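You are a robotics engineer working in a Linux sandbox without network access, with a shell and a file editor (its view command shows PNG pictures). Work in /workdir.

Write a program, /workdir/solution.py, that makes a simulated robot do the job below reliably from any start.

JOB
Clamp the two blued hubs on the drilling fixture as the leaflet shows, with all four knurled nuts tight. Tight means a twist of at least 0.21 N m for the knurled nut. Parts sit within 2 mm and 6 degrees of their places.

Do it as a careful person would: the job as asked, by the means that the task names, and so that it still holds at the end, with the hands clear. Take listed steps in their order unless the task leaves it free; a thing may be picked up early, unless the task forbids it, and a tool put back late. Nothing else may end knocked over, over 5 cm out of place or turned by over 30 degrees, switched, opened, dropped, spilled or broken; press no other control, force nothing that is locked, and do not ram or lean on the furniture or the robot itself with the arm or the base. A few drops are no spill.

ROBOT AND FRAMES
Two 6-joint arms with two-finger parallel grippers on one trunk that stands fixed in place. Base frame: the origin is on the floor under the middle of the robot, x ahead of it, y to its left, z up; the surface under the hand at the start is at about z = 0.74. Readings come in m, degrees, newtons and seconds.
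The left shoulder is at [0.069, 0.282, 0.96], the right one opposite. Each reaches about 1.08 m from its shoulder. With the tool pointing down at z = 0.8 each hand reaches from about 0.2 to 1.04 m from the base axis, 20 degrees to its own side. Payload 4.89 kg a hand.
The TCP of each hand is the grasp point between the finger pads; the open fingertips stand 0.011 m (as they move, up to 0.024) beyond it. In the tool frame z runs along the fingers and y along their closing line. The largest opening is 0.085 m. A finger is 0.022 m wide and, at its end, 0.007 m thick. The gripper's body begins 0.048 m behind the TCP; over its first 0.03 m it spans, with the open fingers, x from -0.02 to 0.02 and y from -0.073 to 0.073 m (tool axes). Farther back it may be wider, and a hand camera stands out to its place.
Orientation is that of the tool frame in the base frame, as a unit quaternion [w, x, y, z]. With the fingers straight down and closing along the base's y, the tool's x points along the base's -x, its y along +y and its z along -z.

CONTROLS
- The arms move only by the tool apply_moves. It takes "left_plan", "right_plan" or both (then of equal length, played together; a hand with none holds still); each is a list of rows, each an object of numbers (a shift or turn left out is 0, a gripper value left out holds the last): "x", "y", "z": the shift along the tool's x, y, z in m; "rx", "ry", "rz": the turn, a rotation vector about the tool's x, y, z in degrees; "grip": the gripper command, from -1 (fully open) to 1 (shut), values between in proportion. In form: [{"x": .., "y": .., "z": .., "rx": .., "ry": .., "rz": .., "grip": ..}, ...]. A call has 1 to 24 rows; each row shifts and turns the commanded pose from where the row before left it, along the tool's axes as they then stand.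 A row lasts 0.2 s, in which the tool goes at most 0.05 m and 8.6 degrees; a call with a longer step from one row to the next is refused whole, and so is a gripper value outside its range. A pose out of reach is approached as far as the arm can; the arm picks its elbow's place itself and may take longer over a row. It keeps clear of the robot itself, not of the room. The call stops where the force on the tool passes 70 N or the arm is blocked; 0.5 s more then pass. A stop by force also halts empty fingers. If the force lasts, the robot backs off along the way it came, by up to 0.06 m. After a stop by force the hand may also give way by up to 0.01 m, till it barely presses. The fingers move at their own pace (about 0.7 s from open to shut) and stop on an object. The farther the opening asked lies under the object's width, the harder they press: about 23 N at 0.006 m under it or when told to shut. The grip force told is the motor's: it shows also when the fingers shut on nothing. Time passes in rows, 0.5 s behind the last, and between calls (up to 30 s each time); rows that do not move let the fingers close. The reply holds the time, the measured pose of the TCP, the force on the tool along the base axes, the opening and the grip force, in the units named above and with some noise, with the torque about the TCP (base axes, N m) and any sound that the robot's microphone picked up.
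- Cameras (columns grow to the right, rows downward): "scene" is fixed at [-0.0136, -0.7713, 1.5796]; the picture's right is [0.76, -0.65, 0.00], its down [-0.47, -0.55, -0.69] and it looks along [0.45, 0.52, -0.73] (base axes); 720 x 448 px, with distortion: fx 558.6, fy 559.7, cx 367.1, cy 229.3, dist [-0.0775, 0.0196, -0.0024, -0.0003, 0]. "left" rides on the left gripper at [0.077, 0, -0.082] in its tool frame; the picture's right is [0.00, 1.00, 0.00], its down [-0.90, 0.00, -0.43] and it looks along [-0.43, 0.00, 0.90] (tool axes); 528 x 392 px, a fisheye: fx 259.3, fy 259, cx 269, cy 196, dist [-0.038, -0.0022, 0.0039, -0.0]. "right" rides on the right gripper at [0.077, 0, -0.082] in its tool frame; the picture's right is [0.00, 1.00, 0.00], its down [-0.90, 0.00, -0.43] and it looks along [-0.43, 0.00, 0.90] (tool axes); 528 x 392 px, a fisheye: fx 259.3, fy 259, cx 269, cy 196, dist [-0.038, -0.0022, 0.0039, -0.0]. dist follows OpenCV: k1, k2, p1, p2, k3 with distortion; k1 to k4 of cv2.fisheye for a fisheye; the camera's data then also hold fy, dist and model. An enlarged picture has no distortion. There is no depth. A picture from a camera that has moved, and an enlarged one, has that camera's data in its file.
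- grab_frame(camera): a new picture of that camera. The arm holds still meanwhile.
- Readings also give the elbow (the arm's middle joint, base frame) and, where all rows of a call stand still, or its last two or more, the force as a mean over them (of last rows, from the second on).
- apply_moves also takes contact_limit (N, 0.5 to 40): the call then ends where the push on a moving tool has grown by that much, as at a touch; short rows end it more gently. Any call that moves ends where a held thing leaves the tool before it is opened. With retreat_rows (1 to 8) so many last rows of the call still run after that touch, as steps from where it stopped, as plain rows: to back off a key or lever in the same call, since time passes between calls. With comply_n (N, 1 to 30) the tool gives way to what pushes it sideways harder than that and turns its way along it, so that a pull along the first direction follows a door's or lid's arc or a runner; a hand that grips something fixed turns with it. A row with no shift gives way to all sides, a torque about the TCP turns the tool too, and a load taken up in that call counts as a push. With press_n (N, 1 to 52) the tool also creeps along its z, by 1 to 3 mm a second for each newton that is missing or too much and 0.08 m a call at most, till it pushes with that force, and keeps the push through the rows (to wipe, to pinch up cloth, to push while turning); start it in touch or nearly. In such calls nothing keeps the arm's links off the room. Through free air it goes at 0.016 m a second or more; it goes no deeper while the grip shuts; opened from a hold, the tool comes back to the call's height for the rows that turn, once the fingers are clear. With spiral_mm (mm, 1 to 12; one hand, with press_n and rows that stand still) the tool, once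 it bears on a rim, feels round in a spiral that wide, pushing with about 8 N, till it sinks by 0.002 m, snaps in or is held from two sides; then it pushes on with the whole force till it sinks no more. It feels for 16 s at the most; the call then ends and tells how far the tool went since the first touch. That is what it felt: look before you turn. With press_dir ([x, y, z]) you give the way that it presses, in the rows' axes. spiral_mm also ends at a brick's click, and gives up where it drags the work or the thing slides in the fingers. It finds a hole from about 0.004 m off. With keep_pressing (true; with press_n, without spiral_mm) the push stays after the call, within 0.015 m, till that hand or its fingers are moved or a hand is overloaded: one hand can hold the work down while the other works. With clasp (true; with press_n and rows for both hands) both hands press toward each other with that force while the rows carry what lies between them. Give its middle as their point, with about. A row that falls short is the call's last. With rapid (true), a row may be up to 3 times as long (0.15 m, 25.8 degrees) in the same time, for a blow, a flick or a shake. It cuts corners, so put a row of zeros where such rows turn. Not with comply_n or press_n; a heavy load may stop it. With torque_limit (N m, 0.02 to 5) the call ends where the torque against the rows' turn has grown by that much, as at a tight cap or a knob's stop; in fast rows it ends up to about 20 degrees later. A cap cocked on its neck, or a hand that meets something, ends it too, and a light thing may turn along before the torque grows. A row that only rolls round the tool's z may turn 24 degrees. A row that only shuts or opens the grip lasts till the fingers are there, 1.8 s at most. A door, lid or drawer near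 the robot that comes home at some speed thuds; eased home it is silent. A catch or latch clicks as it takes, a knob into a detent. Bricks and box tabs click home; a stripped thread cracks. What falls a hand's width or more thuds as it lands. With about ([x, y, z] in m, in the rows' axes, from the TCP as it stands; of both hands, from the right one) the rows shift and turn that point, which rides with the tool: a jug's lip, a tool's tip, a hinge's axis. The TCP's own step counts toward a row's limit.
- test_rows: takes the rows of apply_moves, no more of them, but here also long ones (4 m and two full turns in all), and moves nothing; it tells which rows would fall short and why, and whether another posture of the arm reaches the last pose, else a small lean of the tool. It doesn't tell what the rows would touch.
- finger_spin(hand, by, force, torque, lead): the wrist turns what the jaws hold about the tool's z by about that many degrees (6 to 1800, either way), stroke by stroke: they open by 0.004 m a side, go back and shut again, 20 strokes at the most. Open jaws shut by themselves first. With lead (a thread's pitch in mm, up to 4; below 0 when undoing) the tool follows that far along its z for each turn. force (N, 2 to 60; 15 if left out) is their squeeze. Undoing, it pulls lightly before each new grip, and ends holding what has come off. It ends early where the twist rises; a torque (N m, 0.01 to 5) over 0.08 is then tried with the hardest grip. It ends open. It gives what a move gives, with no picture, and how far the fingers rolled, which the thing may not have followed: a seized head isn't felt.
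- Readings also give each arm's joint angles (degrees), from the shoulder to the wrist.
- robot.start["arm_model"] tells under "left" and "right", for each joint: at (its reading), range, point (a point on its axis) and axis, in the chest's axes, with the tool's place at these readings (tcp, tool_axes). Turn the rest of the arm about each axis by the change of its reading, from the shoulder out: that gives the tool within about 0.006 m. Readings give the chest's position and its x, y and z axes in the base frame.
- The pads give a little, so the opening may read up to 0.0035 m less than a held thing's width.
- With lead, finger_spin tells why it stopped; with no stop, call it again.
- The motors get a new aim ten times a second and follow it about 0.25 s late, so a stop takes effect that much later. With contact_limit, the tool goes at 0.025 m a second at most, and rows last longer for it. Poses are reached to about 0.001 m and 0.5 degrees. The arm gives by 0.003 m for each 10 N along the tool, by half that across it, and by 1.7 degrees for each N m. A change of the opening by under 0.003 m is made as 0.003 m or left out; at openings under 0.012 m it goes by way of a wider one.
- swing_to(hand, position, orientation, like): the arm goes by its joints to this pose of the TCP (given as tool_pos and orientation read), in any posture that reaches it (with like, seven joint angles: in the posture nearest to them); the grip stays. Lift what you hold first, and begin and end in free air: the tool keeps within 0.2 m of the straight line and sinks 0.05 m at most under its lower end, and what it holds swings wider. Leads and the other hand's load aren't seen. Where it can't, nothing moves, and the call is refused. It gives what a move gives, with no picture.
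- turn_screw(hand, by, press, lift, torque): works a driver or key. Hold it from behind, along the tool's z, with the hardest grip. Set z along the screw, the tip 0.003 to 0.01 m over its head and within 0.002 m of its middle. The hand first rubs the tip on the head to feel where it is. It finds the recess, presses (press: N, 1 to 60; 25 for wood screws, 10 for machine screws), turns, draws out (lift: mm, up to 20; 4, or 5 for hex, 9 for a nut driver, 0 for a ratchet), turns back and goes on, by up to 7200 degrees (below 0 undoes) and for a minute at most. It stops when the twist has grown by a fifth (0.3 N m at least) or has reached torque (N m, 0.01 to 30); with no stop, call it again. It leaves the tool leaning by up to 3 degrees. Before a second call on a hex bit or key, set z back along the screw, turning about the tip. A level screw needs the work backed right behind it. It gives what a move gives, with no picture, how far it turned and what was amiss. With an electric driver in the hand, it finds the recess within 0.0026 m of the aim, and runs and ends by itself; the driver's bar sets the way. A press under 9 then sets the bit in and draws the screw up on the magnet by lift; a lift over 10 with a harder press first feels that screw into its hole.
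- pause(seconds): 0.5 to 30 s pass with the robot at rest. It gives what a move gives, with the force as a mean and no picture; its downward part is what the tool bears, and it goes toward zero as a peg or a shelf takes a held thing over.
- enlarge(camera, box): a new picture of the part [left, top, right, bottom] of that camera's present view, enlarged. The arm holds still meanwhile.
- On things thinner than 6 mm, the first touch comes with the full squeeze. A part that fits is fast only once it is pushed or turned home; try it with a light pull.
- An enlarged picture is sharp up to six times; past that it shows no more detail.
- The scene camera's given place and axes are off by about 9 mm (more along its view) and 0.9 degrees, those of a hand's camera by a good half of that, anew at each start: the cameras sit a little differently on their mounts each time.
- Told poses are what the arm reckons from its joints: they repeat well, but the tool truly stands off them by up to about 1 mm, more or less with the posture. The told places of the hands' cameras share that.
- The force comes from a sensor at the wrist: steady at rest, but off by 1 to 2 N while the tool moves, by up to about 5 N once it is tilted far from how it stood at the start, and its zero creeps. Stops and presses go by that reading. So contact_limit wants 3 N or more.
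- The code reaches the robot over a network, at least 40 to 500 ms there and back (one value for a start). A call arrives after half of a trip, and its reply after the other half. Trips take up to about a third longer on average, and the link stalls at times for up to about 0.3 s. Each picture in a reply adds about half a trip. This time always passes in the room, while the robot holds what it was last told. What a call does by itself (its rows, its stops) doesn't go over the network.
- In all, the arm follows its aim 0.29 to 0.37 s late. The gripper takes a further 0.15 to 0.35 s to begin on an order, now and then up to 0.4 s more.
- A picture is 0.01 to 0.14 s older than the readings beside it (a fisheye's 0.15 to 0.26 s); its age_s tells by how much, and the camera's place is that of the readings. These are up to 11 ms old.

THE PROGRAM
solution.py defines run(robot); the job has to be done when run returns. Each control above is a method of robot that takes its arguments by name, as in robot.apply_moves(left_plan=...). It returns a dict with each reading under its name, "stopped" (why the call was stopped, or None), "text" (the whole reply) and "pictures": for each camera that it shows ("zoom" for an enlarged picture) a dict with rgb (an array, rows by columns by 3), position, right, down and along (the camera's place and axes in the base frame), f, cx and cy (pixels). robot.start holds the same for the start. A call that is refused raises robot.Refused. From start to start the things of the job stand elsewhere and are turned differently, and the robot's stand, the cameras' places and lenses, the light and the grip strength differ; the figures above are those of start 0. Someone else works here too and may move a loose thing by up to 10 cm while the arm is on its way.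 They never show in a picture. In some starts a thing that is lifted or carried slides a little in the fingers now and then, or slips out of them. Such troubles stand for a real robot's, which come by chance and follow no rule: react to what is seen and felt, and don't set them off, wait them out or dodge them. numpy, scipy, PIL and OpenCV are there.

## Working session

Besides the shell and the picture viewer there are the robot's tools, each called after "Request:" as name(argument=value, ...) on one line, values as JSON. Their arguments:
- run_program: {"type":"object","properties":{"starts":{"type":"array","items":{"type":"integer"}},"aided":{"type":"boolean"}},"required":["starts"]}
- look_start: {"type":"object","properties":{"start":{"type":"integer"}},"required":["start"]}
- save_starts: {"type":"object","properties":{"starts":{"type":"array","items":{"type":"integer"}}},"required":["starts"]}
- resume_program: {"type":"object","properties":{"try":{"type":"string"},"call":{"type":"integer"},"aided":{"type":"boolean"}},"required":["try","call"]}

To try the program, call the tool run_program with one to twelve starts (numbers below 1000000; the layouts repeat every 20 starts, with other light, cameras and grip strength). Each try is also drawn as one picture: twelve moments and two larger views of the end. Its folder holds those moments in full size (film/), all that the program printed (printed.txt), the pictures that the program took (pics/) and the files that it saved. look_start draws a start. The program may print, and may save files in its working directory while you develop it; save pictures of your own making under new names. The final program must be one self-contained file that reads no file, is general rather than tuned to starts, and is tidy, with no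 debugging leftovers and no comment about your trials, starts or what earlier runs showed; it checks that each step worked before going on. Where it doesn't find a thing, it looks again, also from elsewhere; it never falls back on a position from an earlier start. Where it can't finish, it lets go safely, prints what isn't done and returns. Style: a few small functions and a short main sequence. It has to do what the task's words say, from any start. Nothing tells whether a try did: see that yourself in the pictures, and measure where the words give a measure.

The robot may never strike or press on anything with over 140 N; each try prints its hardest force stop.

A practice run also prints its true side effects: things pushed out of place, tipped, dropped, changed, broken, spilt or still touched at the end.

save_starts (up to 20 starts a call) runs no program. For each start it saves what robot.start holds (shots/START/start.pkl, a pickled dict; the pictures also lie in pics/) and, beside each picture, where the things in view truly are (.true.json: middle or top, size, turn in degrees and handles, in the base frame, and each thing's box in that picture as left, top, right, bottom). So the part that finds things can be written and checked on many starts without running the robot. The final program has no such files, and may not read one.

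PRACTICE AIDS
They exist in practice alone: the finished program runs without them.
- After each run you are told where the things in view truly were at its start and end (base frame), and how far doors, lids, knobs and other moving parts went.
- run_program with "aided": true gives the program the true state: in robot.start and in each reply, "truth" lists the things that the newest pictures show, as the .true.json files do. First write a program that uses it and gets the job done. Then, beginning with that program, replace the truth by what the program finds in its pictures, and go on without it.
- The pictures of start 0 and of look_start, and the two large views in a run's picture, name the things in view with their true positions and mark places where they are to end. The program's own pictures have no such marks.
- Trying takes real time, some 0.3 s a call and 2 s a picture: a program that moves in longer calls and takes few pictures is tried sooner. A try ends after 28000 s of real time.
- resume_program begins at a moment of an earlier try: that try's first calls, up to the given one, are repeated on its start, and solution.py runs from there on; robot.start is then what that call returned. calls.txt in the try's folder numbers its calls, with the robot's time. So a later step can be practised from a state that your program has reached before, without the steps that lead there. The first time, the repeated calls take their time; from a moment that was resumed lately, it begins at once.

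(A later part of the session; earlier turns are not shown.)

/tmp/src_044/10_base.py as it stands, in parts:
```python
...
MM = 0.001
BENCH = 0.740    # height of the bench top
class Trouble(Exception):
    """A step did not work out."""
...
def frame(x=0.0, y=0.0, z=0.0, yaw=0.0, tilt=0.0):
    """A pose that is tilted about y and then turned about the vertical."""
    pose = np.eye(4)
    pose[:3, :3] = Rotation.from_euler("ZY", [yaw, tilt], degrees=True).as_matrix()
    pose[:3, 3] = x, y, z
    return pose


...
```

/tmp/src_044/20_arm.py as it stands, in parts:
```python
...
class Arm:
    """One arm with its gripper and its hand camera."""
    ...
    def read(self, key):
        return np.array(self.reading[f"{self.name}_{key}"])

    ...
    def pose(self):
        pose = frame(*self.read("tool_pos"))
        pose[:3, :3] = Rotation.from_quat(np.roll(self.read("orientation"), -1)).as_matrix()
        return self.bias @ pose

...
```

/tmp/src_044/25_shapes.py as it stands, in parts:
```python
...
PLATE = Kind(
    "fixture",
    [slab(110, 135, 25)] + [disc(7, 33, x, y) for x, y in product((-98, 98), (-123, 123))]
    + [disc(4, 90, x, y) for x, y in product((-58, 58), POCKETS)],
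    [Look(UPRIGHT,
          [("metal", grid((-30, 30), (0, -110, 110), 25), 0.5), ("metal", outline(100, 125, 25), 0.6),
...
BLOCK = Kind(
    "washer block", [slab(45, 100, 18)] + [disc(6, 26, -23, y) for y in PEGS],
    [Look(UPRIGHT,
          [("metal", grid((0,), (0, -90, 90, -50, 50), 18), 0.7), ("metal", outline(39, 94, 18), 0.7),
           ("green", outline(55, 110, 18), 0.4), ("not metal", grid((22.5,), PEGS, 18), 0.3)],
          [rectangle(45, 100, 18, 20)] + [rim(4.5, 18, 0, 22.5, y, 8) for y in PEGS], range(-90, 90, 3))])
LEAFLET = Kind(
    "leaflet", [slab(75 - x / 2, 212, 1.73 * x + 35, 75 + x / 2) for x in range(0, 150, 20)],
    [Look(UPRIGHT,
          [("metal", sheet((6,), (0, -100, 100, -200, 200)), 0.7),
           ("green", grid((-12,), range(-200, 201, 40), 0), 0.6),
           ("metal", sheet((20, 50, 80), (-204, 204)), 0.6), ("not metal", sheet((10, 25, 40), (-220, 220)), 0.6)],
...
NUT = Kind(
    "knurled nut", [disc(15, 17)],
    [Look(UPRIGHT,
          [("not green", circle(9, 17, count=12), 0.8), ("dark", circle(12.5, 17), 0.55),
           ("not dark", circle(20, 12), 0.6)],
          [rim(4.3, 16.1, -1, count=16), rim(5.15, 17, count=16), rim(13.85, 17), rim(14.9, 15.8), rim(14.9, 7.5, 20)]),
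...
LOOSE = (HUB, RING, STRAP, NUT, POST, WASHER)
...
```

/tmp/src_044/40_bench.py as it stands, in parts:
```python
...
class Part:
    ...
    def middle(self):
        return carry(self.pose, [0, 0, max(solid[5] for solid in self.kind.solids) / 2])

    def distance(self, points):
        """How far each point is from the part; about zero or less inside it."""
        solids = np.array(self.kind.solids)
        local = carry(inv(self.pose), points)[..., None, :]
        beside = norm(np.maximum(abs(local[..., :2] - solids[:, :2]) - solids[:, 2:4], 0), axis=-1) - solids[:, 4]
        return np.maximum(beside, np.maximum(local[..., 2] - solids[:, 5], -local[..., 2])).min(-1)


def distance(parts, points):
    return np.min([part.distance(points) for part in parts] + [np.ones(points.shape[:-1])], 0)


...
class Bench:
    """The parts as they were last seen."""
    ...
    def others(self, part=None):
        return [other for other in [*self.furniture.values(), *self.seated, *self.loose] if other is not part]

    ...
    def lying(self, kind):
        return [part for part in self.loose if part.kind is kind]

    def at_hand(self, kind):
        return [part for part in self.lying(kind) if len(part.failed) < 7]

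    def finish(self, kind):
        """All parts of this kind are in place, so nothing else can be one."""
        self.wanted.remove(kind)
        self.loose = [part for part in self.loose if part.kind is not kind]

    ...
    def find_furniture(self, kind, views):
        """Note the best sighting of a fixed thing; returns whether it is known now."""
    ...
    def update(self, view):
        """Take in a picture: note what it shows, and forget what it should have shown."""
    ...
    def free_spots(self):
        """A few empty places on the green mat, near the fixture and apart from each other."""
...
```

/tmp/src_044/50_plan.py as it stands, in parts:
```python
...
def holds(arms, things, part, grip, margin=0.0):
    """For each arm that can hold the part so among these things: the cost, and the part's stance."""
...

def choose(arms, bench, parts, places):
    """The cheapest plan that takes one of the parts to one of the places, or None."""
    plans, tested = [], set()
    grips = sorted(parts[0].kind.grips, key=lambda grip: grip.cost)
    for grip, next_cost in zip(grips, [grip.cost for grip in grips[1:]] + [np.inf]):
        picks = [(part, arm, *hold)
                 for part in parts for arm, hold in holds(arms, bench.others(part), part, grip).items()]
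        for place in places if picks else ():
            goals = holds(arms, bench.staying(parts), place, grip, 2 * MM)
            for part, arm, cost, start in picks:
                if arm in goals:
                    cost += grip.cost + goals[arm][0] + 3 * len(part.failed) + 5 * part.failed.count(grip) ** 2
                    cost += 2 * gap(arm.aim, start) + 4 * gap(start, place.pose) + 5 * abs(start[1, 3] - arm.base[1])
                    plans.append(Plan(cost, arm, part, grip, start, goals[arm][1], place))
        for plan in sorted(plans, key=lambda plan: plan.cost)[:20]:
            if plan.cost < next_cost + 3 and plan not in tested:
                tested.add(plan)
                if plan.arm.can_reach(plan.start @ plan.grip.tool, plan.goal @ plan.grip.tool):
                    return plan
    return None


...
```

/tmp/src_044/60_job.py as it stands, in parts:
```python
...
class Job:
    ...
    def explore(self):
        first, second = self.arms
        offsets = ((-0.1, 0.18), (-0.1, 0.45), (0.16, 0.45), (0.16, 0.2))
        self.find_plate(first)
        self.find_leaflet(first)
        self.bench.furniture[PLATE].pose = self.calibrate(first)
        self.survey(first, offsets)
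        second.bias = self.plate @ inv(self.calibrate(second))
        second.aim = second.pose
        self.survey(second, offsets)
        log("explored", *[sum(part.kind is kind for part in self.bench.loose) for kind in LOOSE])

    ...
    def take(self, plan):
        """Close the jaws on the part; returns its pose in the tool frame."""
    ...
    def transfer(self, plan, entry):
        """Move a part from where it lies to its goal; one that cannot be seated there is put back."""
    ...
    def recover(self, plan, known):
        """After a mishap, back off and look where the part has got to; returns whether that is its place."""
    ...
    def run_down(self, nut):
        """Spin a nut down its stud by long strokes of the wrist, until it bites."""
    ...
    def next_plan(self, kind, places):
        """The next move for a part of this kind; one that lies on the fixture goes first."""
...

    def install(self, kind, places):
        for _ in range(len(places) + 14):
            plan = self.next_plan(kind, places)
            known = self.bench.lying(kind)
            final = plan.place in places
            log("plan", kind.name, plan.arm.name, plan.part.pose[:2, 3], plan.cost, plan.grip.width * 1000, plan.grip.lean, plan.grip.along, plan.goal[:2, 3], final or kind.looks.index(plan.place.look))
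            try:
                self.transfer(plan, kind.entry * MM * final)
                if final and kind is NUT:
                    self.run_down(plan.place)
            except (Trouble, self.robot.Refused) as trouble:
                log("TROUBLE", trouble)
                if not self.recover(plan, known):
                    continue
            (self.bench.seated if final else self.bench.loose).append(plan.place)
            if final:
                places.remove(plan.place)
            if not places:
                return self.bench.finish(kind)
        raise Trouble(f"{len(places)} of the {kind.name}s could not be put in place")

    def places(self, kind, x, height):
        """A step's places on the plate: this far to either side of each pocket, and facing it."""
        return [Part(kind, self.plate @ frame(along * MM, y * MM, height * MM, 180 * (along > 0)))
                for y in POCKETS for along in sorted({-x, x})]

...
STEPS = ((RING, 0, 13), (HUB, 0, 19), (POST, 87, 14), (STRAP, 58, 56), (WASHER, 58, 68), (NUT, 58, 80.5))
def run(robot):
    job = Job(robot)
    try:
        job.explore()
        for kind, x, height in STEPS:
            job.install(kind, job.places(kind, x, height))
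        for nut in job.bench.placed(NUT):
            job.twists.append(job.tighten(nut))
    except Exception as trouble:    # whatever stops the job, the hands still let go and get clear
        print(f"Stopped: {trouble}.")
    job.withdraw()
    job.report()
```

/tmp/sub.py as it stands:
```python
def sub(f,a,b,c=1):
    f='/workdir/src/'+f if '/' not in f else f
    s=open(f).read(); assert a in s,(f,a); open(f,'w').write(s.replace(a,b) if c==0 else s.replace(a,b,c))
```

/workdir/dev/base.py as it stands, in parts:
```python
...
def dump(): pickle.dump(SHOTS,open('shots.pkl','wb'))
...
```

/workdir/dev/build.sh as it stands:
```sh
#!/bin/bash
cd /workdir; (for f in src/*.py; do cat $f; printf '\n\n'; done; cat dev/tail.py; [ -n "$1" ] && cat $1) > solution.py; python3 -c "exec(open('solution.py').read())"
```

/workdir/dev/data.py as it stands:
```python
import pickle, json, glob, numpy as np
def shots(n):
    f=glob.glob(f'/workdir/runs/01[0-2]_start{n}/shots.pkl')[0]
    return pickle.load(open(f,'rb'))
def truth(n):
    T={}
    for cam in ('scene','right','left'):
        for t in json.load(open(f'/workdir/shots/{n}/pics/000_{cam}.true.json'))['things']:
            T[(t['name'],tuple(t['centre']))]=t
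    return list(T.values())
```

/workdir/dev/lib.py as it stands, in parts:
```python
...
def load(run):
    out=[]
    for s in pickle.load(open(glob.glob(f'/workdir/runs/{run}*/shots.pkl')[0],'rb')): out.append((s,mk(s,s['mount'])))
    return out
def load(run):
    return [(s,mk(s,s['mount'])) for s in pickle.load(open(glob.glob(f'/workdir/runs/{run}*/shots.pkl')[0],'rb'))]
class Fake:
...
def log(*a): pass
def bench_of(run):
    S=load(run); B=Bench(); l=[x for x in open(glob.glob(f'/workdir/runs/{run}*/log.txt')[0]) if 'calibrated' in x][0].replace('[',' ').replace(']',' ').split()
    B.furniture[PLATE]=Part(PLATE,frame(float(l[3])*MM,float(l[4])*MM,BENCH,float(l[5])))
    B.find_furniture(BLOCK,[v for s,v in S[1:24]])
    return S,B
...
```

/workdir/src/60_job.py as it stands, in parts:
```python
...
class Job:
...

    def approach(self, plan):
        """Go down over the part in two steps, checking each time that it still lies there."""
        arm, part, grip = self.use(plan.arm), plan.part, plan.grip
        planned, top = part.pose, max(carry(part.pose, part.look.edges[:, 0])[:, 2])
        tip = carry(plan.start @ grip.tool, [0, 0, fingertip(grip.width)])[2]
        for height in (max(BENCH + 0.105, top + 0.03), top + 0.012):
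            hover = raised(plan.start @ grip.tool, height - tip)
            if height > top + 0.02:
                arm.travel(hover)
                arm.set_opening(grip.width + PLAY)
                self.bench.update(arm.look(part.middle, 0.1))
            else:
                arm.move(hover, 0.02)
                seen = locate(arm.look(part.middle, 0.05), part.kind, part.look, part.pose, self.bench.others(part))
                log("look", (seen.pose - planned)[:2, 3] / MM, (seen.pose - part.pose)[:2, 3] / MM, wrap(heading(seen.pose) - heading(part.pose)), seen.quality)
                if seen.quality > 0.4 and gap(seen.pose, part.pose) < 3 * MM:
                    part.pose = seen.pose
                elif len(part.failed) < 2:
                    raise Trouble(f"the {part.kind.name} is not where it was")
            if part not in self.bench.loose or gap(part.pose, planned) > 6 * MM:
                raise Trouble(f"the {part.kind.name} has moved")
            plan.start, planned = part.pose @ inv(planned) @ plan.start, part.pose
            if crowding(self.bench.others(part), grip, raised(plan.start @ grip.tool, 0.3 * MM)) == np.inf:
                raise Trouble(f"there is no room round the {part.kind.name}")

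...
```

View /tmp/m1.png

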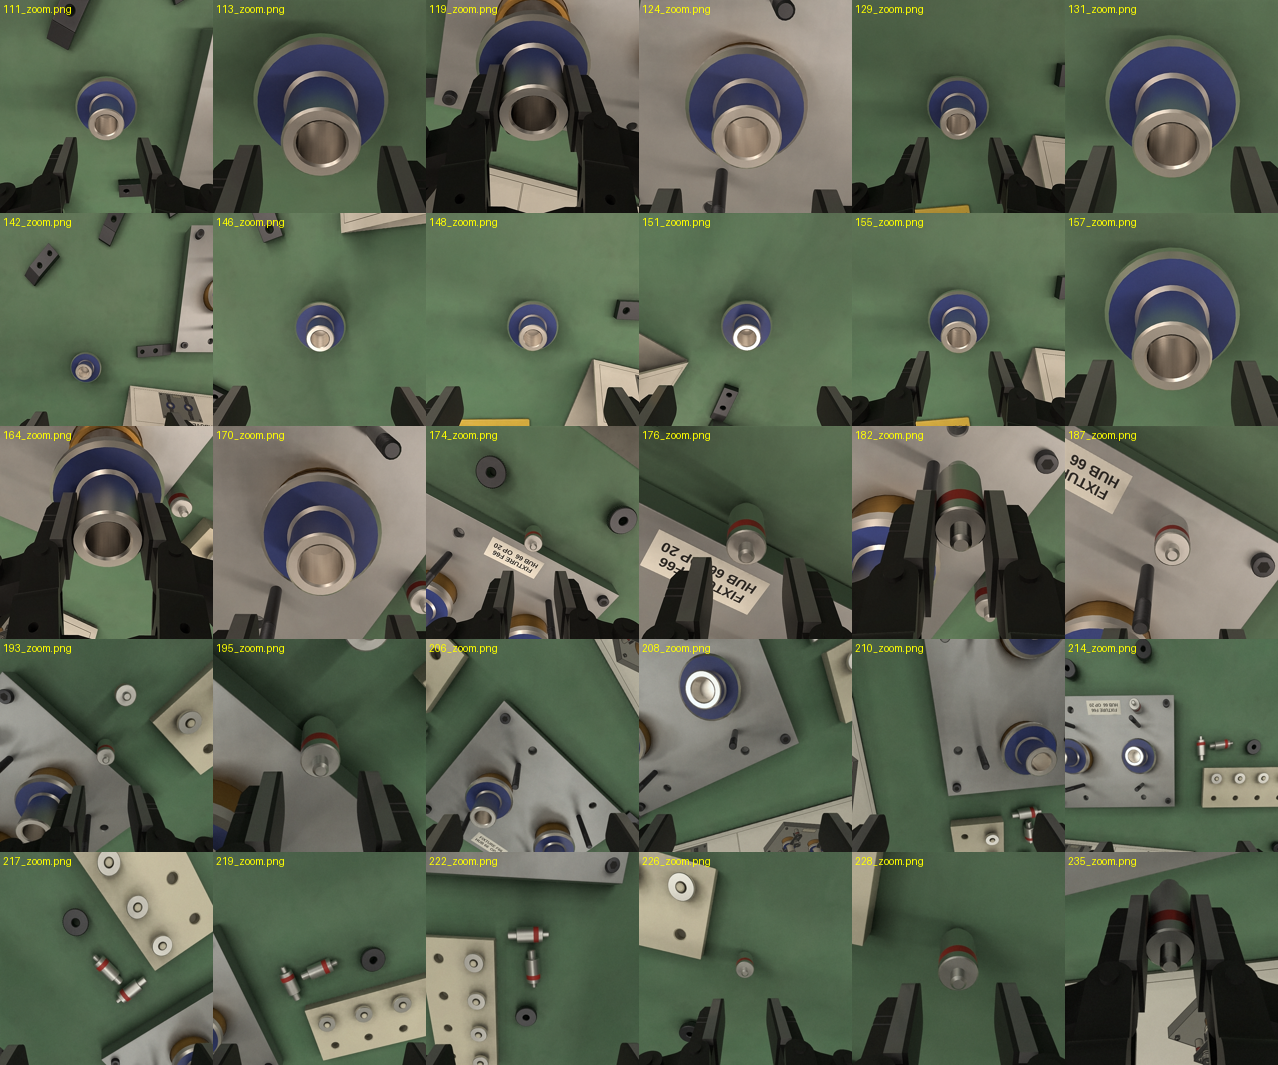

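View /tmp/m.png

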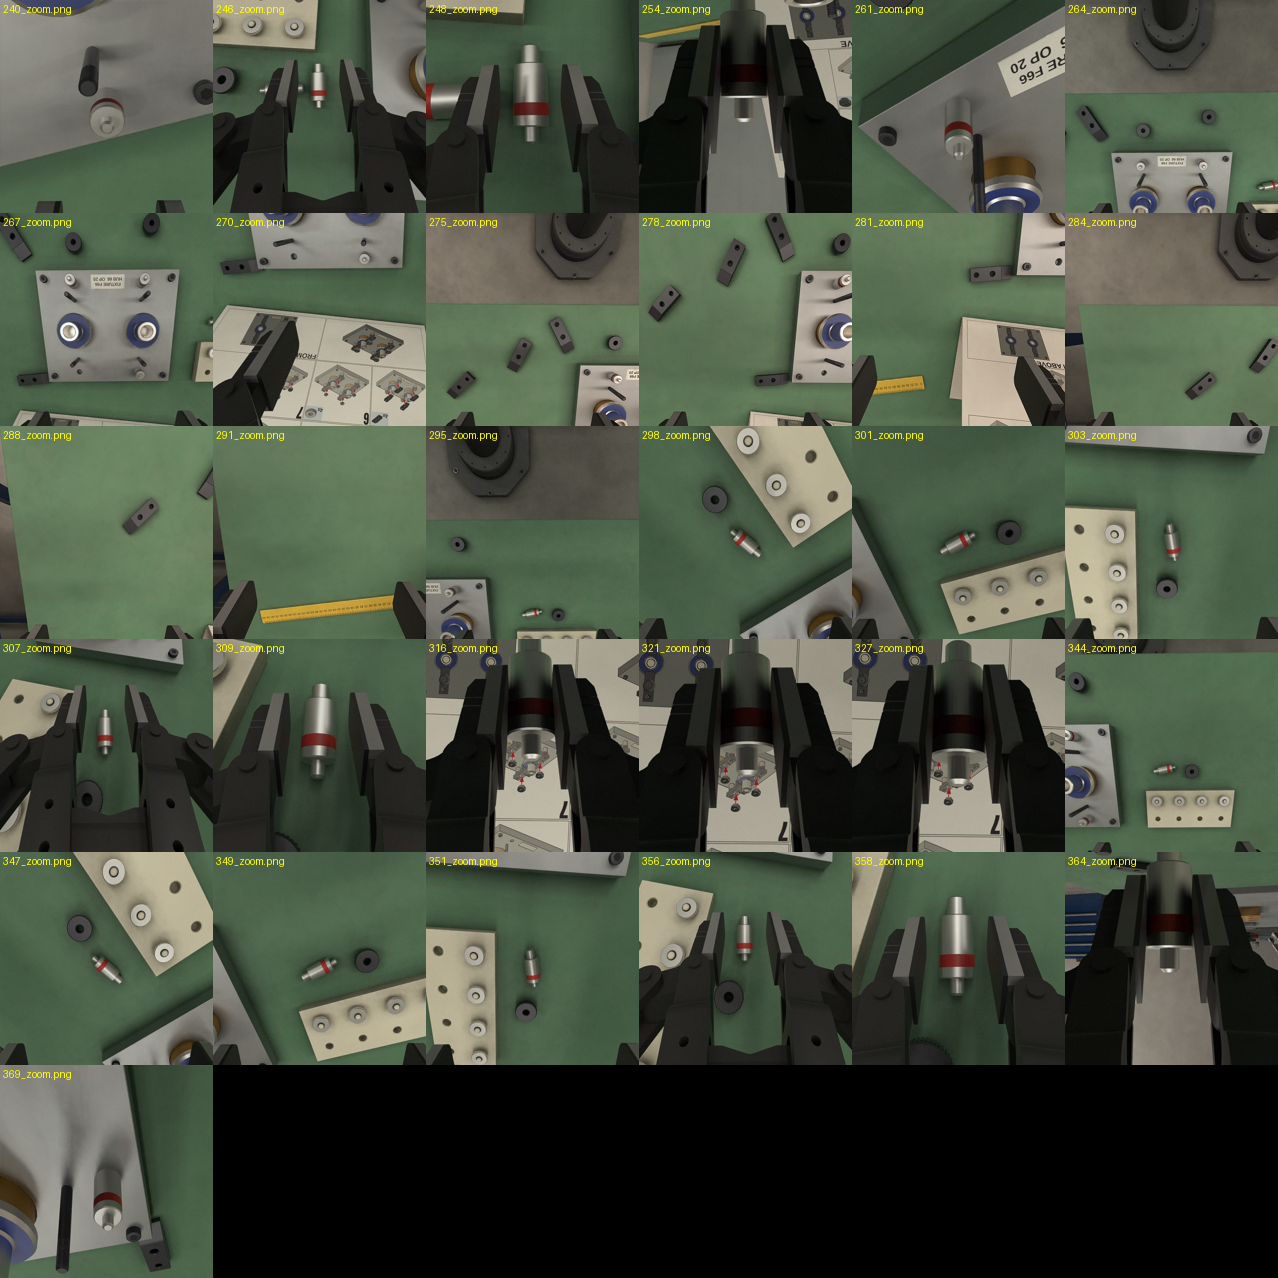

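```bash
cd /workdir; nproc; cat > /tmp/t2.py <<'E'
exec(open('/workdir/dev/lib.py').read())
import re, os
def layout(n):
    runs=[d for d in sorted(glob.glob('/workdir/runs/03[136]_start*')) if int(d.split('start')[1])%20==n and os.path.exists(d+'/shots.pkl')]
    run=runs[-1].split('/')[-1]
    S=load(run)
    B=Bench(); l=[x for x in open(runs[-1]+'/log.txt') if 'calibrated' in x][0].replace('[',' ').replace(']',' ').split()
    B.furniture[PLATE]=Part(PLATE,frame(float(l[3])*MM,float(l[4])*MM,BENCH,float(l[5])))
    first=[i for i,(s,v) in enumerate(S) if s['tag']=='approach'][0]
    V=[v for s,v in S[:first]]
    B.find_furniture(LEAFLET,V[1:3])
    sv=V[-15:-11]+V[-4:]
    B.find_furniture(BLOCK,sv)
    for v in sv: B.update(v)
    return run,B
if __name__=='__main__':
    n=int(sys.argv[1]); run,B=layout(n)
    pickle.dump(dict(run=run,furn={k.name:p.pose for k,p in B.furniture.items()},loose=[(p.kind.name,p.pose,p.kind.looks.index(p.look)) for p in B.loose],on_mat=B.on_mat),open(f'/tmp/lay{n}.pkl','wb'))
    print(n,run,list(k.name for k in B.furniture),[len(B.lying(k)) for k in LOOSE])
E
seq 0 19 | xargs -P 4 -I{} python3 /tmp/t2.py {} 2>&1 | sort -n
```

```text
2
0 033_start120 ['fixture', 'leaflet', 'washer block'] [2, 2, 4, 4, 4, 4]
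1 033_start121 ['fixture', 'leaflet', 'washer block'] [2, 2, 4, 4, 4, 4]
2 033_start122 ['fixture', 'leaflet', 'washer block'] [2, 2, 4, 4, 4, 4]
3 033_start123 ['fixture', 'leaflet', 'washer block'] [2, 2, 4, 4, 4, 4]
4 033_start124 ['fixture', 'leaflet', 'washer block'] [2, 2, 4, 4, 4, 4]
5 033_start125 ['fixture', 'leaflet', 'washer block'] [2, 2, 4, 4, 4, 4]
6 033_start126 ['fixture', 'leaflet', 'washer block'] [2, 2, 3, 4, 4, 4]
7 033_start127 ['fixture', 'leaflet', 'washer block'] [2, 2, 4, 4, 4, 4]
8 033_start128 ['fixture', 'leaflet', 'washer block'] [2, 2, 4, 3, 4, 4]
9 033_start129 ['fixture', 'leaflet', 'washer block'] [2, 2, 4, 4, 4, 4]
10 033_start130 ['fixture', 'leaflet', 'washer block'] [2, 2, 4, 4, 4, 4]
11 033_start131 ['fixture', 'leaflet', 'washer block'] [2, 2, 4, 4, 4, 4]
12 031_start112 ['fixture', 'leaflet', 'washer block'] [2, 2, 4, 4, 4, 4]
13 031_start113 ['fixture', 'leaflet', 'washer block'] [2, 2, 4, 4, 4, 4]
14 031_start114 ['fixture', 'leaflet', 'washer block'] [2, 2, 4, 4, 4, 4]
15 031_start115 ['fixture', 'leaflet', 'washer block'] [2, 2, 4, 4, 4, 4]
16 031_start116 ['fixture', 'leaflet', 'washer block'] [2, 2, 4, 4, 4, 4]
17 031_start117 ['fixture', 'leaflet', 'washer block'] [2, 2, 4, 4, 4, 4]
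18 031_start118 ['fixture', 'leaflet', 'washer block'] [2, 2, 4, 4, 4, 4]
19 031_start119 ['fixture', 'leaflet', 'washer block'] [2, 2, 4, 4, 4, 4]
```

```bash
cd /workdir; cat > /tmp/lay.py <<'E'
exec(open('/workdir/dev/lib.py').read())
R=Fake(8)
arms=[Arm(R,'right'),Arm(R,'left')]; arms[0].other,arms[1].other=arms[::-1]
K={k.name:k for k in (PLATE,BLOCK,LEAFLET,*LOOSE)}
def getlay(n):
    d=pickle.load(open(f'/tmp/lay{n}.pkl','rb')); B=Bench()
    B.furniture={K[k]:Part(K[k],p) for k,p in d['furn'].items()}
    B.loose=[Part(K[k],p,K[k].looks[i]) for k,p,i in d['loose']]; B.on_mat=d['on_mat']
    if n==8: B.loose.append(Part(NUT,frame(0.95,-0.041,BENCH)))
    J=Job.__new__(Job); J.bench=B; J.arms=arms
    return J,B
E
cat > /tmp/t3.py <<'E'
exec(open('/tmp/lay.py').read())
def best(things,part):
    return min([(c+g.cost,g.lean) for g in part.kind.grips if g.cost<16 for c,_ in holds(arms,things,part,g).values()]+[(np.inf,0)])
for n in range(int(sys.argv[1]),20,2):
    J,B=getlay(n); built=[]; out=[]
    for kind,x,h in STEPS:
        built+=J.places(kind,x,h)
        for p in B.lying(kind):
            if B.furniture[PLATE].distance(p.middle)>0.15: continue
            now=best(list(B.furniture.values()),p); later=best(list(B.furniture.values())+built,p)
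            if later[0]>now[0]+0.5 or now[0]>9: out.append(f'{kind.name} {p.middle[:2]} now {now[0]:.1f}/{now[1]} all-now {best(B.others(p),p)[0]:.1f} later {later[0]:.1f}/{later[1]}')
    print(n,B.furniture[PLATE].pose[:2,3],*out,sep='\n    ',flush=True)
E
time (python3 /tmp/t3.py 0 > /tmp/o0 & python3 /tmp/t3.py 1 > /tmp/o1; wait); cat /tmp/o0 /tmp/o1
```

```text
0
    [ 0.446 -0.149]
    strap [ 0.58  -0.265] now 9.0/0 all-now 9.0 later 9.0/0
2
    [ 0.545 -0.149]
4
    [ 0.496 -0.1  ]
    heel post [0.337 0.012] now 10.8/-30 all-now 17.3 later 10.8/-30
    strap [ 0.649 -0.041] now 0.3/0 all-now 0.3 later 8.0/0
6
    [ 0.645 -0.05 ]
8
    [ 0.795 -0.101]
    heel post [0.987 0.124] now 10.0/-30 all-now 10.0 later 10.0/-30
    knurled nut [ 0.95  -0.041] now 10.0/-30 all-now 10.0 later 21.9/-30
10
    [ 0.445 -0.051]
12
    [0.494 0.051]
14
    [ 0.545 -0.15 ]
16
    [ 0.494 -0.   ]
    strap [ 0.34  -0.091] now 0.3/0 all-now 0.3 later 1.8/0
18
    [ 0.445 -0.1  ]
    strap [ 0.286 -0.16 ] now 2.1/0 all-now 2.1 later 5.9/0
1
    [ 0.545 -0.149]
    strap [ 0.698 -0.225] now 0.5/0 all-now 0.5 later 9.9/0
3
    [ 0.446 -0.1  ]
    strap [ 0.293 -0.106] now 0.4/0 all-now 0.4 later 1.0/0
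    strap [ 0.583 -0.232] now 2.1/0 all-now 2.1 later 4.5/0
    strap [ 0.61  -0.014] now 0.2/0 all-now 0.2 later 3.9/0
5
    [ 0.495 -0.05 ]
7
    [ 0.446 -0.05 ]
9
    [0.595 0.1  ]
11
    [0.695 0.001]
13
    [ 0.644 -0.15 ]
15
    [ 0.595 -0.1  ]
17
    [ 0.494 -0.101]
19
    [0.496 0.05 ]
real	0m27.230s
user	0m52.618s
sys	0m0.096s
```

```bash
cd /workdir; cat /tmp/sub.py; cat > /tmp/e1.py <<'E'
exec(open('/tmp/sub.py').read())
sub('src/50_plan.py','''def choose(arms, bench, parts, places):''','''def effort(arms, things, part):
    """The least cost at which an arm can hold the part among these things."""
    return min((grip.cost + cost for grip in part.kind.grips for cost, _ in holds(arms, things, part, grip).values()),
               default=np.inf)


def choose(arms, bench, parts, places):''')
sub('src/60_job.py','''(0.16, 0.45), (0.16, 0.2))''','''(0.16, 0.45), (0.16, 0.2), (0.16, 0.02))''')
sub('src/60_job.py','''    def install(self, kind, places):
        for _ in range(len(places) + 14):
            plan = self.next_plan(kind, places)
            known = self.bench.lying(kind)
            final = plan.place in places
            log("plan", kind.name, plan.arm.name, plan.part.pose[:2, 3], plan.cost, plan.grip.width * 1000, plan.grip.lean, plan.grip.along, plan.goal[:2, 3], final or kind.looks.index(plan.place.look))
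            try:
                self.transfer(plan, kind.entry * MM * final)
                if final and kind is NUT:
                    self.run_down(plan.place)
            except (Trouble, self.robot.Refused) as trouble:
                log("TROUBLE", trouble)
                if not self.recover(plan, known):
                    continue
            (self.bench.seated if final else self.bench.loose).append(plan.place)
            if final:
                places.remove(plan.place)
            if not places:
                return self.bench.finish(kind)
        raise Trouble(f"{len(places)} of the {kind.name}s could not be put in place")
''','''    def attempt(self, plan, final):
        """Carry out a plan, to the part's final place or to a spot on the bench; returns whether it got there."""
        kind = plan.part.kind
        known = self.bench.lying(kind)
        log("plan", kind.name, plan.arm.name, plan.part.pose[:2, 3], plan.cost, plan.grip.width * 1000, plan.grip.lean, plan.grip.along, plan.goal[:2, 3], final or kind.looks.index(plan.place.look))
        try:
            self.transfer(plan, kind.entry * MM * final)
            if final and kind is NUT:
                self.run_down(plan.place)
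        except (Trouble, self.robot.Refused) as trouble:
            log("TROUBLE", trouble)
            if not self.recover(plan, known):
                return False
        (self.bench.seated if final else self.bench.loose).append(plan.place)
        return True

    def fetch_early(self):
        """Parts that the growing fixture would shut in are first laid where they stay easy to take."""
        fixed, built = list(self.bench.furniture.values()), []
        for kind, x, height in STEPS:
            built += self.places(kind, x, height)
            for _ in range(5):
                parts = [part for part in self.bench.at_hand(kind)
                         if effort(self.arms, fixed + built, part) > max(effort(self.arms, fixed, part), 5) + 6]
                stops = [Part(kind, frame(*spot)) for spot in self.bench.free_spots() if parts]
                stops = [stop for stop in stops if effort(self.arms, fixed + built, stop) < 3]
                plan = choose(self.arms, self.bench, parts, stops) if stops else None
                if not plan:
                    break
                self.attempt(plan, final=False)

    def install(self, kind, places):
        for _ in range(len(places) + 14):
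            plan = self.next_plan(kind, places)
            final = plan.place in places
            if self.attempt(plan, final) and final:
                places.remove(plan.place)
            if not places:
                return self.bench.finish(kind)
        raise Trouble(f"{len(places)} of the {kind.name}s could not be put in place")
''')
sub('src/60_job.py','''        job.explore()
''','''        job.explore()
        job.fetch_early()
''')
E
python3 /tmp/e1.py
cat >> dev/tail.py <<'E'
_note = Arm.note
def _logged_note(arm, reading, aim=None):
    r = _note(arm, reading, aim)
    if r and not any(w in r for w in ('grown', 'torque', 'twist', 'touch')) or r and ' 70' in r:
        log('STOP', reading['time_s'], arm.name, [sys._getframe(k).f_code.co_name for k in (1, 2, 3, 4)], r, arm.pose[:3, 3] / MM, arm.read('force'))
    return r
Arm.note = _logged_note
E
cat > /tmp/t4.py <<'E'
exec(open('/tmp/lay.py').read())
Arm.can_reach=lambda s,*a: True
for n in range(int(sys.argv[1]),20,2):
    J,B=getlay(n); t=time.process_time()
    def attempt(plan,final):
        print('   ',plan.part.kind.name,plan.arm.name,plan.part.middle,plan.grip.lean,plan.cost,plan.goal[:2,3]); B.loose.remove(plan.part); B.loose.append(plan.place)
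    J.attempt=attempt; J.fetch_early(); print(n,round(time.process_time()-t,1),flush=True)
E
python3 /tmp/t4.py 0 > /tmp/o0 & python3 /tmp/t4.py 1 > /tmp/o1; wait; cat /tmp/o0 /tmp/o1; grep -a -h -o "stopped[^|]*" runs/033*/log.txt | sed 's/[0-9.]\+/N/g' | sort | uniq -c | sort -rn | head
```

```text
def sub(f,a,b,c=1):
    f='/workdir/src/'+f if '/' not in f else f
    s=open(f).read(); assert a in s,(f,a); open(f,'w').write(s.replace(a,b) if c==0 else s.replace(a,b,c))
0 5.3
2 4.3
4 3.8
6 3.3
    knurled nut right [ 0.95  -0.041  0.748] -30 14.137512027399907 [ 0.74 -0.3 ]
8 4.1
10 4.0
12 3.9
14 4.6
16 4.1
18 3.6
1 4.1
3 5.0
5 4.3
7 4.1
9 3.7
11 4.3
13 3.7
15 4.1
17 4.1
19 3.9
     39 stopped in row N (left hand): the torque grew by the amount asked; the commanded pose is 
      8 stopped in row N (right hand): the held thing left the tool; the commanded pose is now the measured one)
      5 stopped in row N (right hand): the torque grew by the amount asked; the commanded pose is
      2 stopped': 'stopped in row N (right hand): it sank and bears again, or is held from two sides; the commanded pose is now the measured one', 'time_s': N, 'the right tool went since the first touch': [-N, -N, -N], 'stopped in row N (right hand)': 'it sank and bears again, or is held from two sides; the commanded pose is now the measured one', 'pictures': {}} [-N -N N]
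      2 stopped': 'stopped in row N (left hand): it sank and bears again, or is held from two sides; the commanded pose is now the measured one', 'time_s': N, 'the left tool went since the first touch': [-N, N, -N], 'stopped in row N (left hand)': 'it sank and bears again, or is held from two sides; the commanded pose is now the measured one', 'pictures': {}} [-N -N N]
      2 stopped in row N (left hand): the torque grew by the amount asked; the commanded pose is n
      2 stopped in row N (left hand): the held thing left the tool; the commanded pose is now the measured one)
      1 stopped': None, 'time_s': N, 'the right tool went since the first touch': [N, N, -N], 'pictures': {}} [N N N]
      1 stopped': 'stopped in row N (right hand): it sank and bears again, or is held from two sides; the commanded pose is now the measured one', 'time_s': N, 'the right tool went since the first touch': [N, N, -N], 'stopped in row N (right hand)': 'it sank and bears again, or is held from two sides; the commanded pose is now the measured one', 'pictures': {}} [N N -N]
      1 stopped': 'stopped in row N (right hand): it sank and bears again, or is held from two sides; the commanded pose is now the measured one', 'time_s': N, 'the right tool went since the first touch': [-N, -N, -N], 'stopped in row N (right hand)': 'it sank and bears again, or is held from two sides; the commanded pose is now the measured one', 'pictures': {}} [-N N N]
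```

```bash
cd /workdir; python3 - <<'E'
s=open('dev/tail.py').read()
s=s.replace("""    if r and not any(w in r for w in ('grown', 'torque', 'twist', 'touch')) or r and ' 70' in r:""","""    if r and 'torque grew' not in r:""")
open('dev/tail.py','w').write(s)
E
dev/build.sh; cat dev/sum.sh
```

```text
#!/bin/bash
# brief log: troubles, spirals, pulls
for d in /workdir/runs/$1*; do echo "== $(basename $d) $(grep -c spiral $d/log.txt) spirals, rundown $(grep rundown $d/log.txt | awk '{printf "%s/%d ",$4,$5}') pulls $(grep pull $d/log.txt | sed -e 's/.*\[//' -e 's/\].*//' | awk '{printf "%d:%d ",NF,$NF}') $(tail -1 $d/log.txt | awk '{printf "t=%s real=%d MB=%d",$1,$4,$8}') $(grep explored $d/log.txt | cut -d' ' -f4-) $(tail -1 $d/printed.txt | cut -c1-90)"; grep -E -B${2:-0} 'TROUBLE|  at |Traceback|False$|no leaflet|hunt' $d/log.txt | grep -v '^--' | sed -e "s/{'stopped': 'stopped in row 2.*'the .* tool went since the first touch'://" -e "s/, 'pictures': {}}//" -e 's/; the commanded pose is now the measured one//' -e 's/the [a-z]* arm did not get to its place//' | cut -c1-${3:-170}; done
```

Request:
run_program(starts=[148,151])

```text
start 148: the program ran to its end; ended at 1541 s after 874 calls; force stops 0; side effects: none; picture: runs/045_start148/film.png
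truly, at the start (base frame, m): nest ring middle [0.676, 0.071, 0.756], turned 75.0 degrees; blued hub middle [0.831, -0.27, 0.776], turned -172.0 degrees; nest ring middle [0.685, 0.174, 0.756], turned -32.0 degrees; blued hub middle [0.637, -0.49, 0.776], turned -164.0 degrees; heel post middle [0.823, 0.416, 0.765], turned 78.0 degrees; strap clamp middle [0.924, -0.355, 0.746], turned 116.0 degrees; thick washer middle [0.803, 0.275, 0.768], turned -80.0 degrees; heel post middle [0.765, 0.343, 0.765], turned -162.0 degrees; strap clamp middle [0.818, -0.435, 0.746], turned 176.0 degrees; thick washer middle [0.812, 0.226, 0.768], turned -80.0 degrees; heel post middle [0.987, 0.125, 0.765], turned -8.0 degrees; strap clamp middle [0.796, -0.52, 0.746], turned 99.0 degrees; thick washer middle [0.821, 0.177, 0.768], turned -80.0 degrees; heel post middle [0.699, 0.345, 0.765], turned -135.0 degrees; strap clamp middle [0.648, -0.384, 0.746], turned -149.0 degrees; thick washer middle [0.829, 0.128, 0.768], turned -80.0 degrees
truly, at the end (base frame, m): nest ring middle [0.795, -0.035, 0.769], turned 16.0 degrees; blued hub middle [0.795, -0.165, 0.795], turned -156.0 degrees; nest ring middle [0.795, -0.165, 0.769], turned -45.0 degrees; blued hub middle [0.796, -0.035, 0.795], turned -134.0 degrees; heel post middle [0.882, -0.035, 0.779], turned 63.0 degrees; strap clamp middle [0.855, -0.035, 0.802], turned -91.0 degrees; thick washer middle [0.737, -0.035, 0.81], turned -120.0 degrees; heel post middle [0.708, -0.164, 0.779], turned -163.0 degrees; strap clamp middle [0.735, -0.165, 0.802], turned 89.0 degrees; thick washer middle [0.853, -0.164, 0.81], turned -140.0 degrees; heel post middle [0.882, -0.165, 0.779], turned -1.0 degrees; strap clamp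 middle [0.735, -0.035, 0.802], turned 90.0 degrees; thick washer middle [0.737, -0.164, 0.81], turned -125.0 degrees; heel post middle [0.708, -0.035, 0.779], turned -166.0 degrees; strap clamp middle [0.855, -0.165, 0.802], turned -92.0 degrees; thick washer middle [0.853, -0.035, 0.81], turned -104.0 degrees
Both hubs are clamped.
Twist on the nuts in N m: 0.407, 0.458, 0.402, 0.357

start 151: the program ran to its end; ended at 1321 s after 724 calls; force stops 0; side effects: none; picture: runs/045_start151/film.png
truly, at the start (base frame, m): nest ring middle [0.575, 0.447, 0.756], turned -29.0 degrees; blued hub middle [0.837, -0.327, 0.776], turned 4.0 degrees; nest ring middle [0.88, 0.329, 0.756], turned -71.0 degrees; blued hub middle [0.663, -0.234, 0.776], turned -8.0 degrees; heel post middle [0.8, 0.447, 0.765], turned 29.0 degrees; strap clamp middle [0.525, -0.175, 0.746], turned 120.0 degrees; thick washer middle [0.742, 0.375, 0.768], turned -90.0 degrees; heel post middle [0.677, 0.198, 0.765], turned 99.0 degrees; strap clamp middle [0.641, -0.41, 0.746], turned 43.0 degrees; thick washer middle [0.742, 0.325, 0.768], turned -90.0 degrees; heel post middle [0.705, 0.145, 0.765], turned -162.0 degrees; strap clamp middle [0.568, -0.269, 0.746], turned 62.0 degrees; thick washer middle [0.742, 0.275, 0.768], turned -90.0 degrees; heel post middle [0.572, 0.005, 0.765], turned 19.0 degrees; strap clamp middle [0.804, -0.176, 0.746], turned -175.0 degrees; thick washer middle [0.742, 0.225, 0.768], turned -90.0 degrees
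truly, at the end (base frame, m): nest ring middle [0.695, -0.065, 0.769], turned -73.0 degrees; blued hub middle [0.694, 0.066, 0.795], turned 49.0 degrees; nest ring middle [0.695, 0.065, 0.769], turned -84.0 degrees; blued hub middle [0.695, -0.065, 0.795], turned 7.0 degrees; heel post middle [0.782, -0.065, 0.779], turned -2.0 degrees; strap clamp middle [0.635, 0.065, 0.802], turned 90.0 degrees; thick washer middle [0.753, 0.065, 0.81], turned -173.0 degrees; heel post middle [0.608, -0.065, 0.779], turned 85.0 degrees; strap clamp middle [0.755, 0.065, 0.802], turned -90.0 degrees; thick washer middle [0.753, -0.065, 0.81], turned -149.0 degrees; heel post middle [0.782, 0.065, 0.779], turned -133.0 degrees; strap clamp middle [0.635, -0.065, 0.802], turned 90.0 degrees; thick washer middle [0.637, -0.065, 0.81], turned -52.0 degrees; heel post middle [0.608, 0.065, 0.779], turned 19.0 degrees; strap clamp middle [0.755, -0.065, 0.802], turned -92.0 degrees; thick washer middle [0.637, 0.065, 0.81], turned -82.0 degrees
Both hubs are clamped.
Twist on the nuts in N m: 0.315, 0.312, 0.323, 0.318
```

```bash
cd /workdir; dev/sum.sh 045; grep -a -E "plan " runs/045_start148/log.txt | cut -c1-150; grep -a STOP runs/045_start151/log.txt | cut -c1-260 | head -30
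```

```text
== 045_start148 3 spirals, rundown 6/103 6/130 6/124 6/122  pulls 46:48 46:20 46:35 46:20  t=1534 real=1124 MB=381 2 2 4 4 4 4 Twist on the nuts in N m: 0.407, 0.458, 0.402, 0.357
128 #28 TROUBLE the knurled nut is not where it was
149 #32 hunt [945.8 -43.6 740.0] ([945.9, 45.0, 748.5], 0.89, 0, 0)
179 #38   at [654.0 135.4 807.2] 47.20 0.10 from [685.5 174.7 740.0]  (stopped in row 5 (right hand): the held thing left the tool)
179 #38 TROUBLE  (stopped in row 5 (right hand): the held thing left the tool)
216 #42 hunt [684.1 174.4 756.0] ([684.0, 174.8, 756.0], 0.93, 0, 0)
404 #68   at [734.3 101.2 784.9] 9.70 0.00 from [986.7 125.0 740.0] the heel post is not in the fingers
404 #68 TROUBLE the heel post is not in the fingers
452 #75 hunt [771.6 89.6 749.0] ([771.8, 89.8, 749.7], 1.24, 1, 88)
471 #76 TROUBLE there is no room round the heel post
491 #80 hunt [771.1 90.0 749.0] ([771.7, 90.0, 749.0], 1.27, 1, 90)
513 #82   at [612.5 7.4 799.0] 8.40 0.00 from [748.4 96.8 749.0]  (stopped in row 16 (left hand): the held thing left the tool)
513 #82 TROUBLE  (stopped in row 16 (left hand): the held thing left the tool)
556 #89 hunt [644.7 65.1 749.0] ([644.9, 65.5, 749.0], 1.11, 1, 90)
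832 #127   at [694.6 206.7 801.5] 21.60 0.00 from [685.1 262.4 740.0]  (stopped in row 6 (left hand): the held thing left the tool)
832 #127 TROUBLE  (stopped in row 6 (left hand): the held thing left the tool)
860 #131 hunt [693.7 281.2 748.5] ([694.3, 281.6, 748.5], 0.77, 2, 180)
== 045_start151 2 spirals, rundown 6/102 6/109 6/131 6/103  pulls 46:31 46:10 46:16 46:0  t=1314 real=1001 MB=381 2 2 4 4 4 4 Twist on the nuts in N m: 0.315, 0.312, 0.323, 0.318
371 #60   at [660.3 -329.9 798.5] 16.10 0.00 from [642.3 -410.3 740.0]  (stopped in row 7 (right hand): the held thing left the tool)
371 #60 TROUBLE  (stopped in row 7 (right hand): the held thing left the tool)
401 #64 hunt [652.6 -382.1 746.0] ([652.9, -381.9, 746.0], 0.93, 0, 0)
103 #26 plan knurled nut right [0.952 -0.042] 14.95 30.00 -30 0 [0.740 -0.300] 0
149 #32 plan nest ring right [0.676 0.071] 4.83 58.00 0 0 [0.795 -0.034] True
173 #36 plan nest ring right [0.685 0.175] 10.48 58.00 0 0 [0.795 -0.164] True
216 #42 plan nest ring right [0.684 0.175] 15.33 58.00 -15 0 [0.795 -0.164] True
250 #46 plan hub right [0.832 -0.272] 1.42 32.00 0 0 [0.795 -0.164] True
272 #50 plan hub right [0.637 -0.490] 3.01 32.00 0 0 [0.795 -0.034] True
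302 #54 plan heel post left [0.699 0.345] 2.82 18.00 0 0 [0.708 -0.034] True
334 #58 plan heel post left [0.765 0.343] 8.28 18.00 -15 0 [0.708 -0.164] True
361 #62 plan heel post left [0.822 0.417] 14.11 18.00 -30 0 [0.882 -0.035] True
391 #66 plan heel post left [0.987 0.125] 12.86 18.00 -30 0 [0.740 0.100] 0
452 #75 plan heel post left [0.748 0.097] 39.51 18.00 0 27 [0.620 0.020] 1
491 #80 plan heel post left [0.748 0.098] 42.88 18.00 0 15 [0.620 0.020] 1
556 #89 plan heel post right [0.644 0.090] 46.51 18.00 -45 0 [0.882 -0.165] True
604 #93 plan strap right [0.818 -0.433] 2.41 25.00 0 -4 [0.737 -0.164] True
631 #97 plan strap right [0.647 -0.382] 2.05 25.00 0 -4 [0.853 -0.165] True
656 #101 plan strap right [0.797 -0.519] 3.27 25.00 0 -4 [0.737 -0.034] True
685 #105 plan strap right [0.925 -0.354] 18.72 25.00 0 -4 [0.853 -0.035] True
715 #109 plan washer left [0.803 0.276] 7.84 23.00 0 0 [0.737 -0.034] True
747 #113 plan washer left [0.828 0.128] 12.30 23.00 -15 0 [0.853 -0.035] True
771 #117 plan washer left [0.821 0.177] 12.58 23.00 -15 0 [0.737 -0.164] True
798 #121 plan washer left [0.812 0.227] 20.39 23.00 -30 0 [0.853 -0.165] True
825 #125 plan knurled nut left [0.684 0.263] 2.90 30.00 0 0 [0.737 -0.034] True
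860 #131 plan knurled nut left [0.891 0.369] 2.43 30.00 0 0 [0.737 -0.034] True
891 #135 plan knurled nut right [0.613 -0.064] 3.72 30.00 0 0 [0.737 -0.164] True
987 #139 plan knurled nut left [0.946 0.044] 20.85 30.00 30 0 [0.853 -0.035] True
1082 #143 plan knurled nut left [0.694 0.282] 37.86 30.00 -35 0 [0.620 0.000] 1
1191 #146 plan knurled nut left [0.620 0.000] 44.27 30.00 55 0 [0.853 -0.165] True
225 #41 STOP 228.10 right ['follow', 'move', 'lower', 'seat'] stopped in row 5 (right hand): the force on the tool changed by as much as was asked; the commanded pose now lies on the row's line, as far along as the tool got [696.9 65.7 852.4] [-0.3 -0.2 -7.1]
371 #60 STOP 377.20 right ['follow', 'go_along', 'seat', 'transfer'] stopped in row 7 (right hand): the held thing left the tool; the commanded pose is now the measured one [660.4 -329.9 798.6] [-0.4 -0.4 0.2]
432 #67 STOP 438.20 right ['follow', 'move', 'lower', 'seat'] stopped in row 22 (right hand): the force on the tool changed by as much as was asked; the commanded pose now lies on the row's line, as far along as the tool got [633.4 -65.1 823.3] [-0.9 -0.9 1.1]
484 #75 STOP 490.70 right ['follow', 'move', 'lower', 'seat'] stopped in row 22 (right hand): the force on the tool changed by as much as was asked; the commanded pose now lies on the row's line, as far along as the tool got [757.4 -64.5 821.8] [-0.7 0.3 0.4]
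553 #83 STOP 559.10 left ['follow', 'move', 'lower', 'seat'] stopped in row 16 (left hand): the force on the tool changed by as much as was asked; the commanded pose now lies on the row's line, as far along as the tool got [753.5 66.6 831.7] [-1.1 -0.5 0.6]
553 #83 STOP 564.60 left ['follow', 'lower', 'seat', 'transfer'] stopped in row 2 (left hand): it sank and bears again, or is held from two sides; the commanded pose is now the measured one [752.1 66.2 831.8] [1.3 0.3 1.1]
666 #99 STOP 671.20 left ['follow', 'move', 'lower', 'seat'] stopped in row 10 (left hand): the force on the tool changed by as much as was asked; the commanded pose now lies on the row's line, as far along as the tool got [637.7 65.9 848.3] [-0.2 -0.3 0.5]
```

```bash
cd /workdir; cat > /tmp/p1.py <<'E'
def _run(robot):
    print(robot.start['text'][:900])
E
dev/build.sh /tmp/p1.py
```

```text
(no output)
```

Request:
resume_program(try="044_start151", call=289)

```text
start 151: the program ran to its end; ended at 557 s after 0 calls; force stops 2, the hardest at 70 N; side effects: fx heel1 is still touched; picture: runs/046_start151/film.png
truly, at the start (base frame, m): nest ring middle [0.575, 0.447, 0.756], turned -29.0 degrees; blued hub middle [0.837, -0.327, 0.776], turned 4.0 degrees; nest ring middle [0.88, 0.329, 0.756], turned -71.0 degrees; blued hub middle [0.663, -0.234, 0.776], turned -8.0 degrees; heel post middle [0.8, 0.447, 0.765], turned 29.0 degrees; strap clamp middle [0.525, -0.175, 0.746], turned 120.0 degrees; thick washer middle [0.742, 0.375, 0.768], turned -90.0 degrees; heel post middle [0.677, 0.198, 0.765], turned 99.0 degrees; strap clamp middle [0.641, -0.41, 0.746], turned 43.0 degrees; thick washer middle [0.742, 0.325, 0.768], turned -90.0 degrees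; heel post middle [0.705, 0.145, 0.765], turned -162.0 degrees; strap clamp middle [0.568, -0.269, 0.746], turned 62.0 degrees; thick washer middle [0.742, 0.275, 0.768], turned -90.0 degrees; heel post middle [0.572, 0.005, 0.765], turned 19.0 degrees; strap clamp middle [0.804, -0.176, 0.746], turned -175.0 degrees; thick washer middle [0.742, 0.225, 0.768], turned -90.0 degrees
truly, at the end (base frame, m): nest ring middle [0.695, -0.065, 0.769], turned -71.0 degrees; blued hub middle [0.696, 0.066, 0.795], turned 33.0 degrees; nest ring middle [0.695, 0.065, 0.769], turned -87.0 degrees; blued hub middle [0.695, -0.065, 0.795], turned 7.0 degrees; heel post middle [0.782, 0.065, 0.779], turned -1.0 degrees; strap clamp middle [0.525, -0.175, 0.746], turned 120.0 degrees; thick washer middle [0.742, 0.375, 0.768], turned -90.0 degrees; heel post middle [0.774, -0.062, 0.792], turned 12.0 degrees; strap clamp middle [0.641, -0.41, 0.746], turned 43.0 degrees; thick washer middle [0.742, 0.325, 0.768], turned -90.0 degrees; heel post middle [0.608, -0.065, 0.779], turned -60.0 degrees; strap clamp middle [0.568, -0.269, 0.746], turned 62.0 degrees; thick washer middle [0.742, 0.275, 0.768], turned -90.0 degrees; heel post middle [0.608, 0.065, 0.779], turned 19.0 degrees; strap clamp middle [0.804, -0.176, 0.746], turned -175.0 degrees; thick washer middle [0.742, 0.225, 0.768], turned -90.0 degrees
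time_s: 556.7
left_tool_pos: [0.7567, -0.0622, 0.8059]
left_orientation: [0.281, -0.004, 0.96, -0.001]
left_force: [1.9, 0.9, 0.0]
left_mean force: [0.57, 1.31, 4.53]
left_moment: [-0.14, 0.13, -0.09]
left_grip_width: 0.0176
left_grip_force: 24.5
left_joint angles: [30.1, 53.7, 0.0, 76.0, 158.6, 105.7, 26.5]
left_elbow: [0.3531, 0.242, 1.211]
right_tool_pos: [0.3616, -0.6634, 1.1211]
right_orientation: [-0.003, 0.38, 0.925, -0.002]
right_force: [-1.2, 0.5, -0.6]
right_mean force: [-1.26, 0.75, -0.65]
right_moment: [-0.08, -0.17, 0.01]
right_grip_width: 0.0851
right_grip_force: 0.0
right_joint angles: [-58.9, -17.4, 0.0, 107.7, 90.2, 90.3, -14.2]
right_elbow: [-0.0002, -0.3079, 1.3661]
left joints allow a turn about the tool's z of: [200.0, -140.0]
the left tool went since the first touch: [-0.0016, 0.0012, -0.018]
chest position: [0.0, -0.0001, 0.9601]
chest axes: [[1.0, 0.0, 0.0], [0.0,
```

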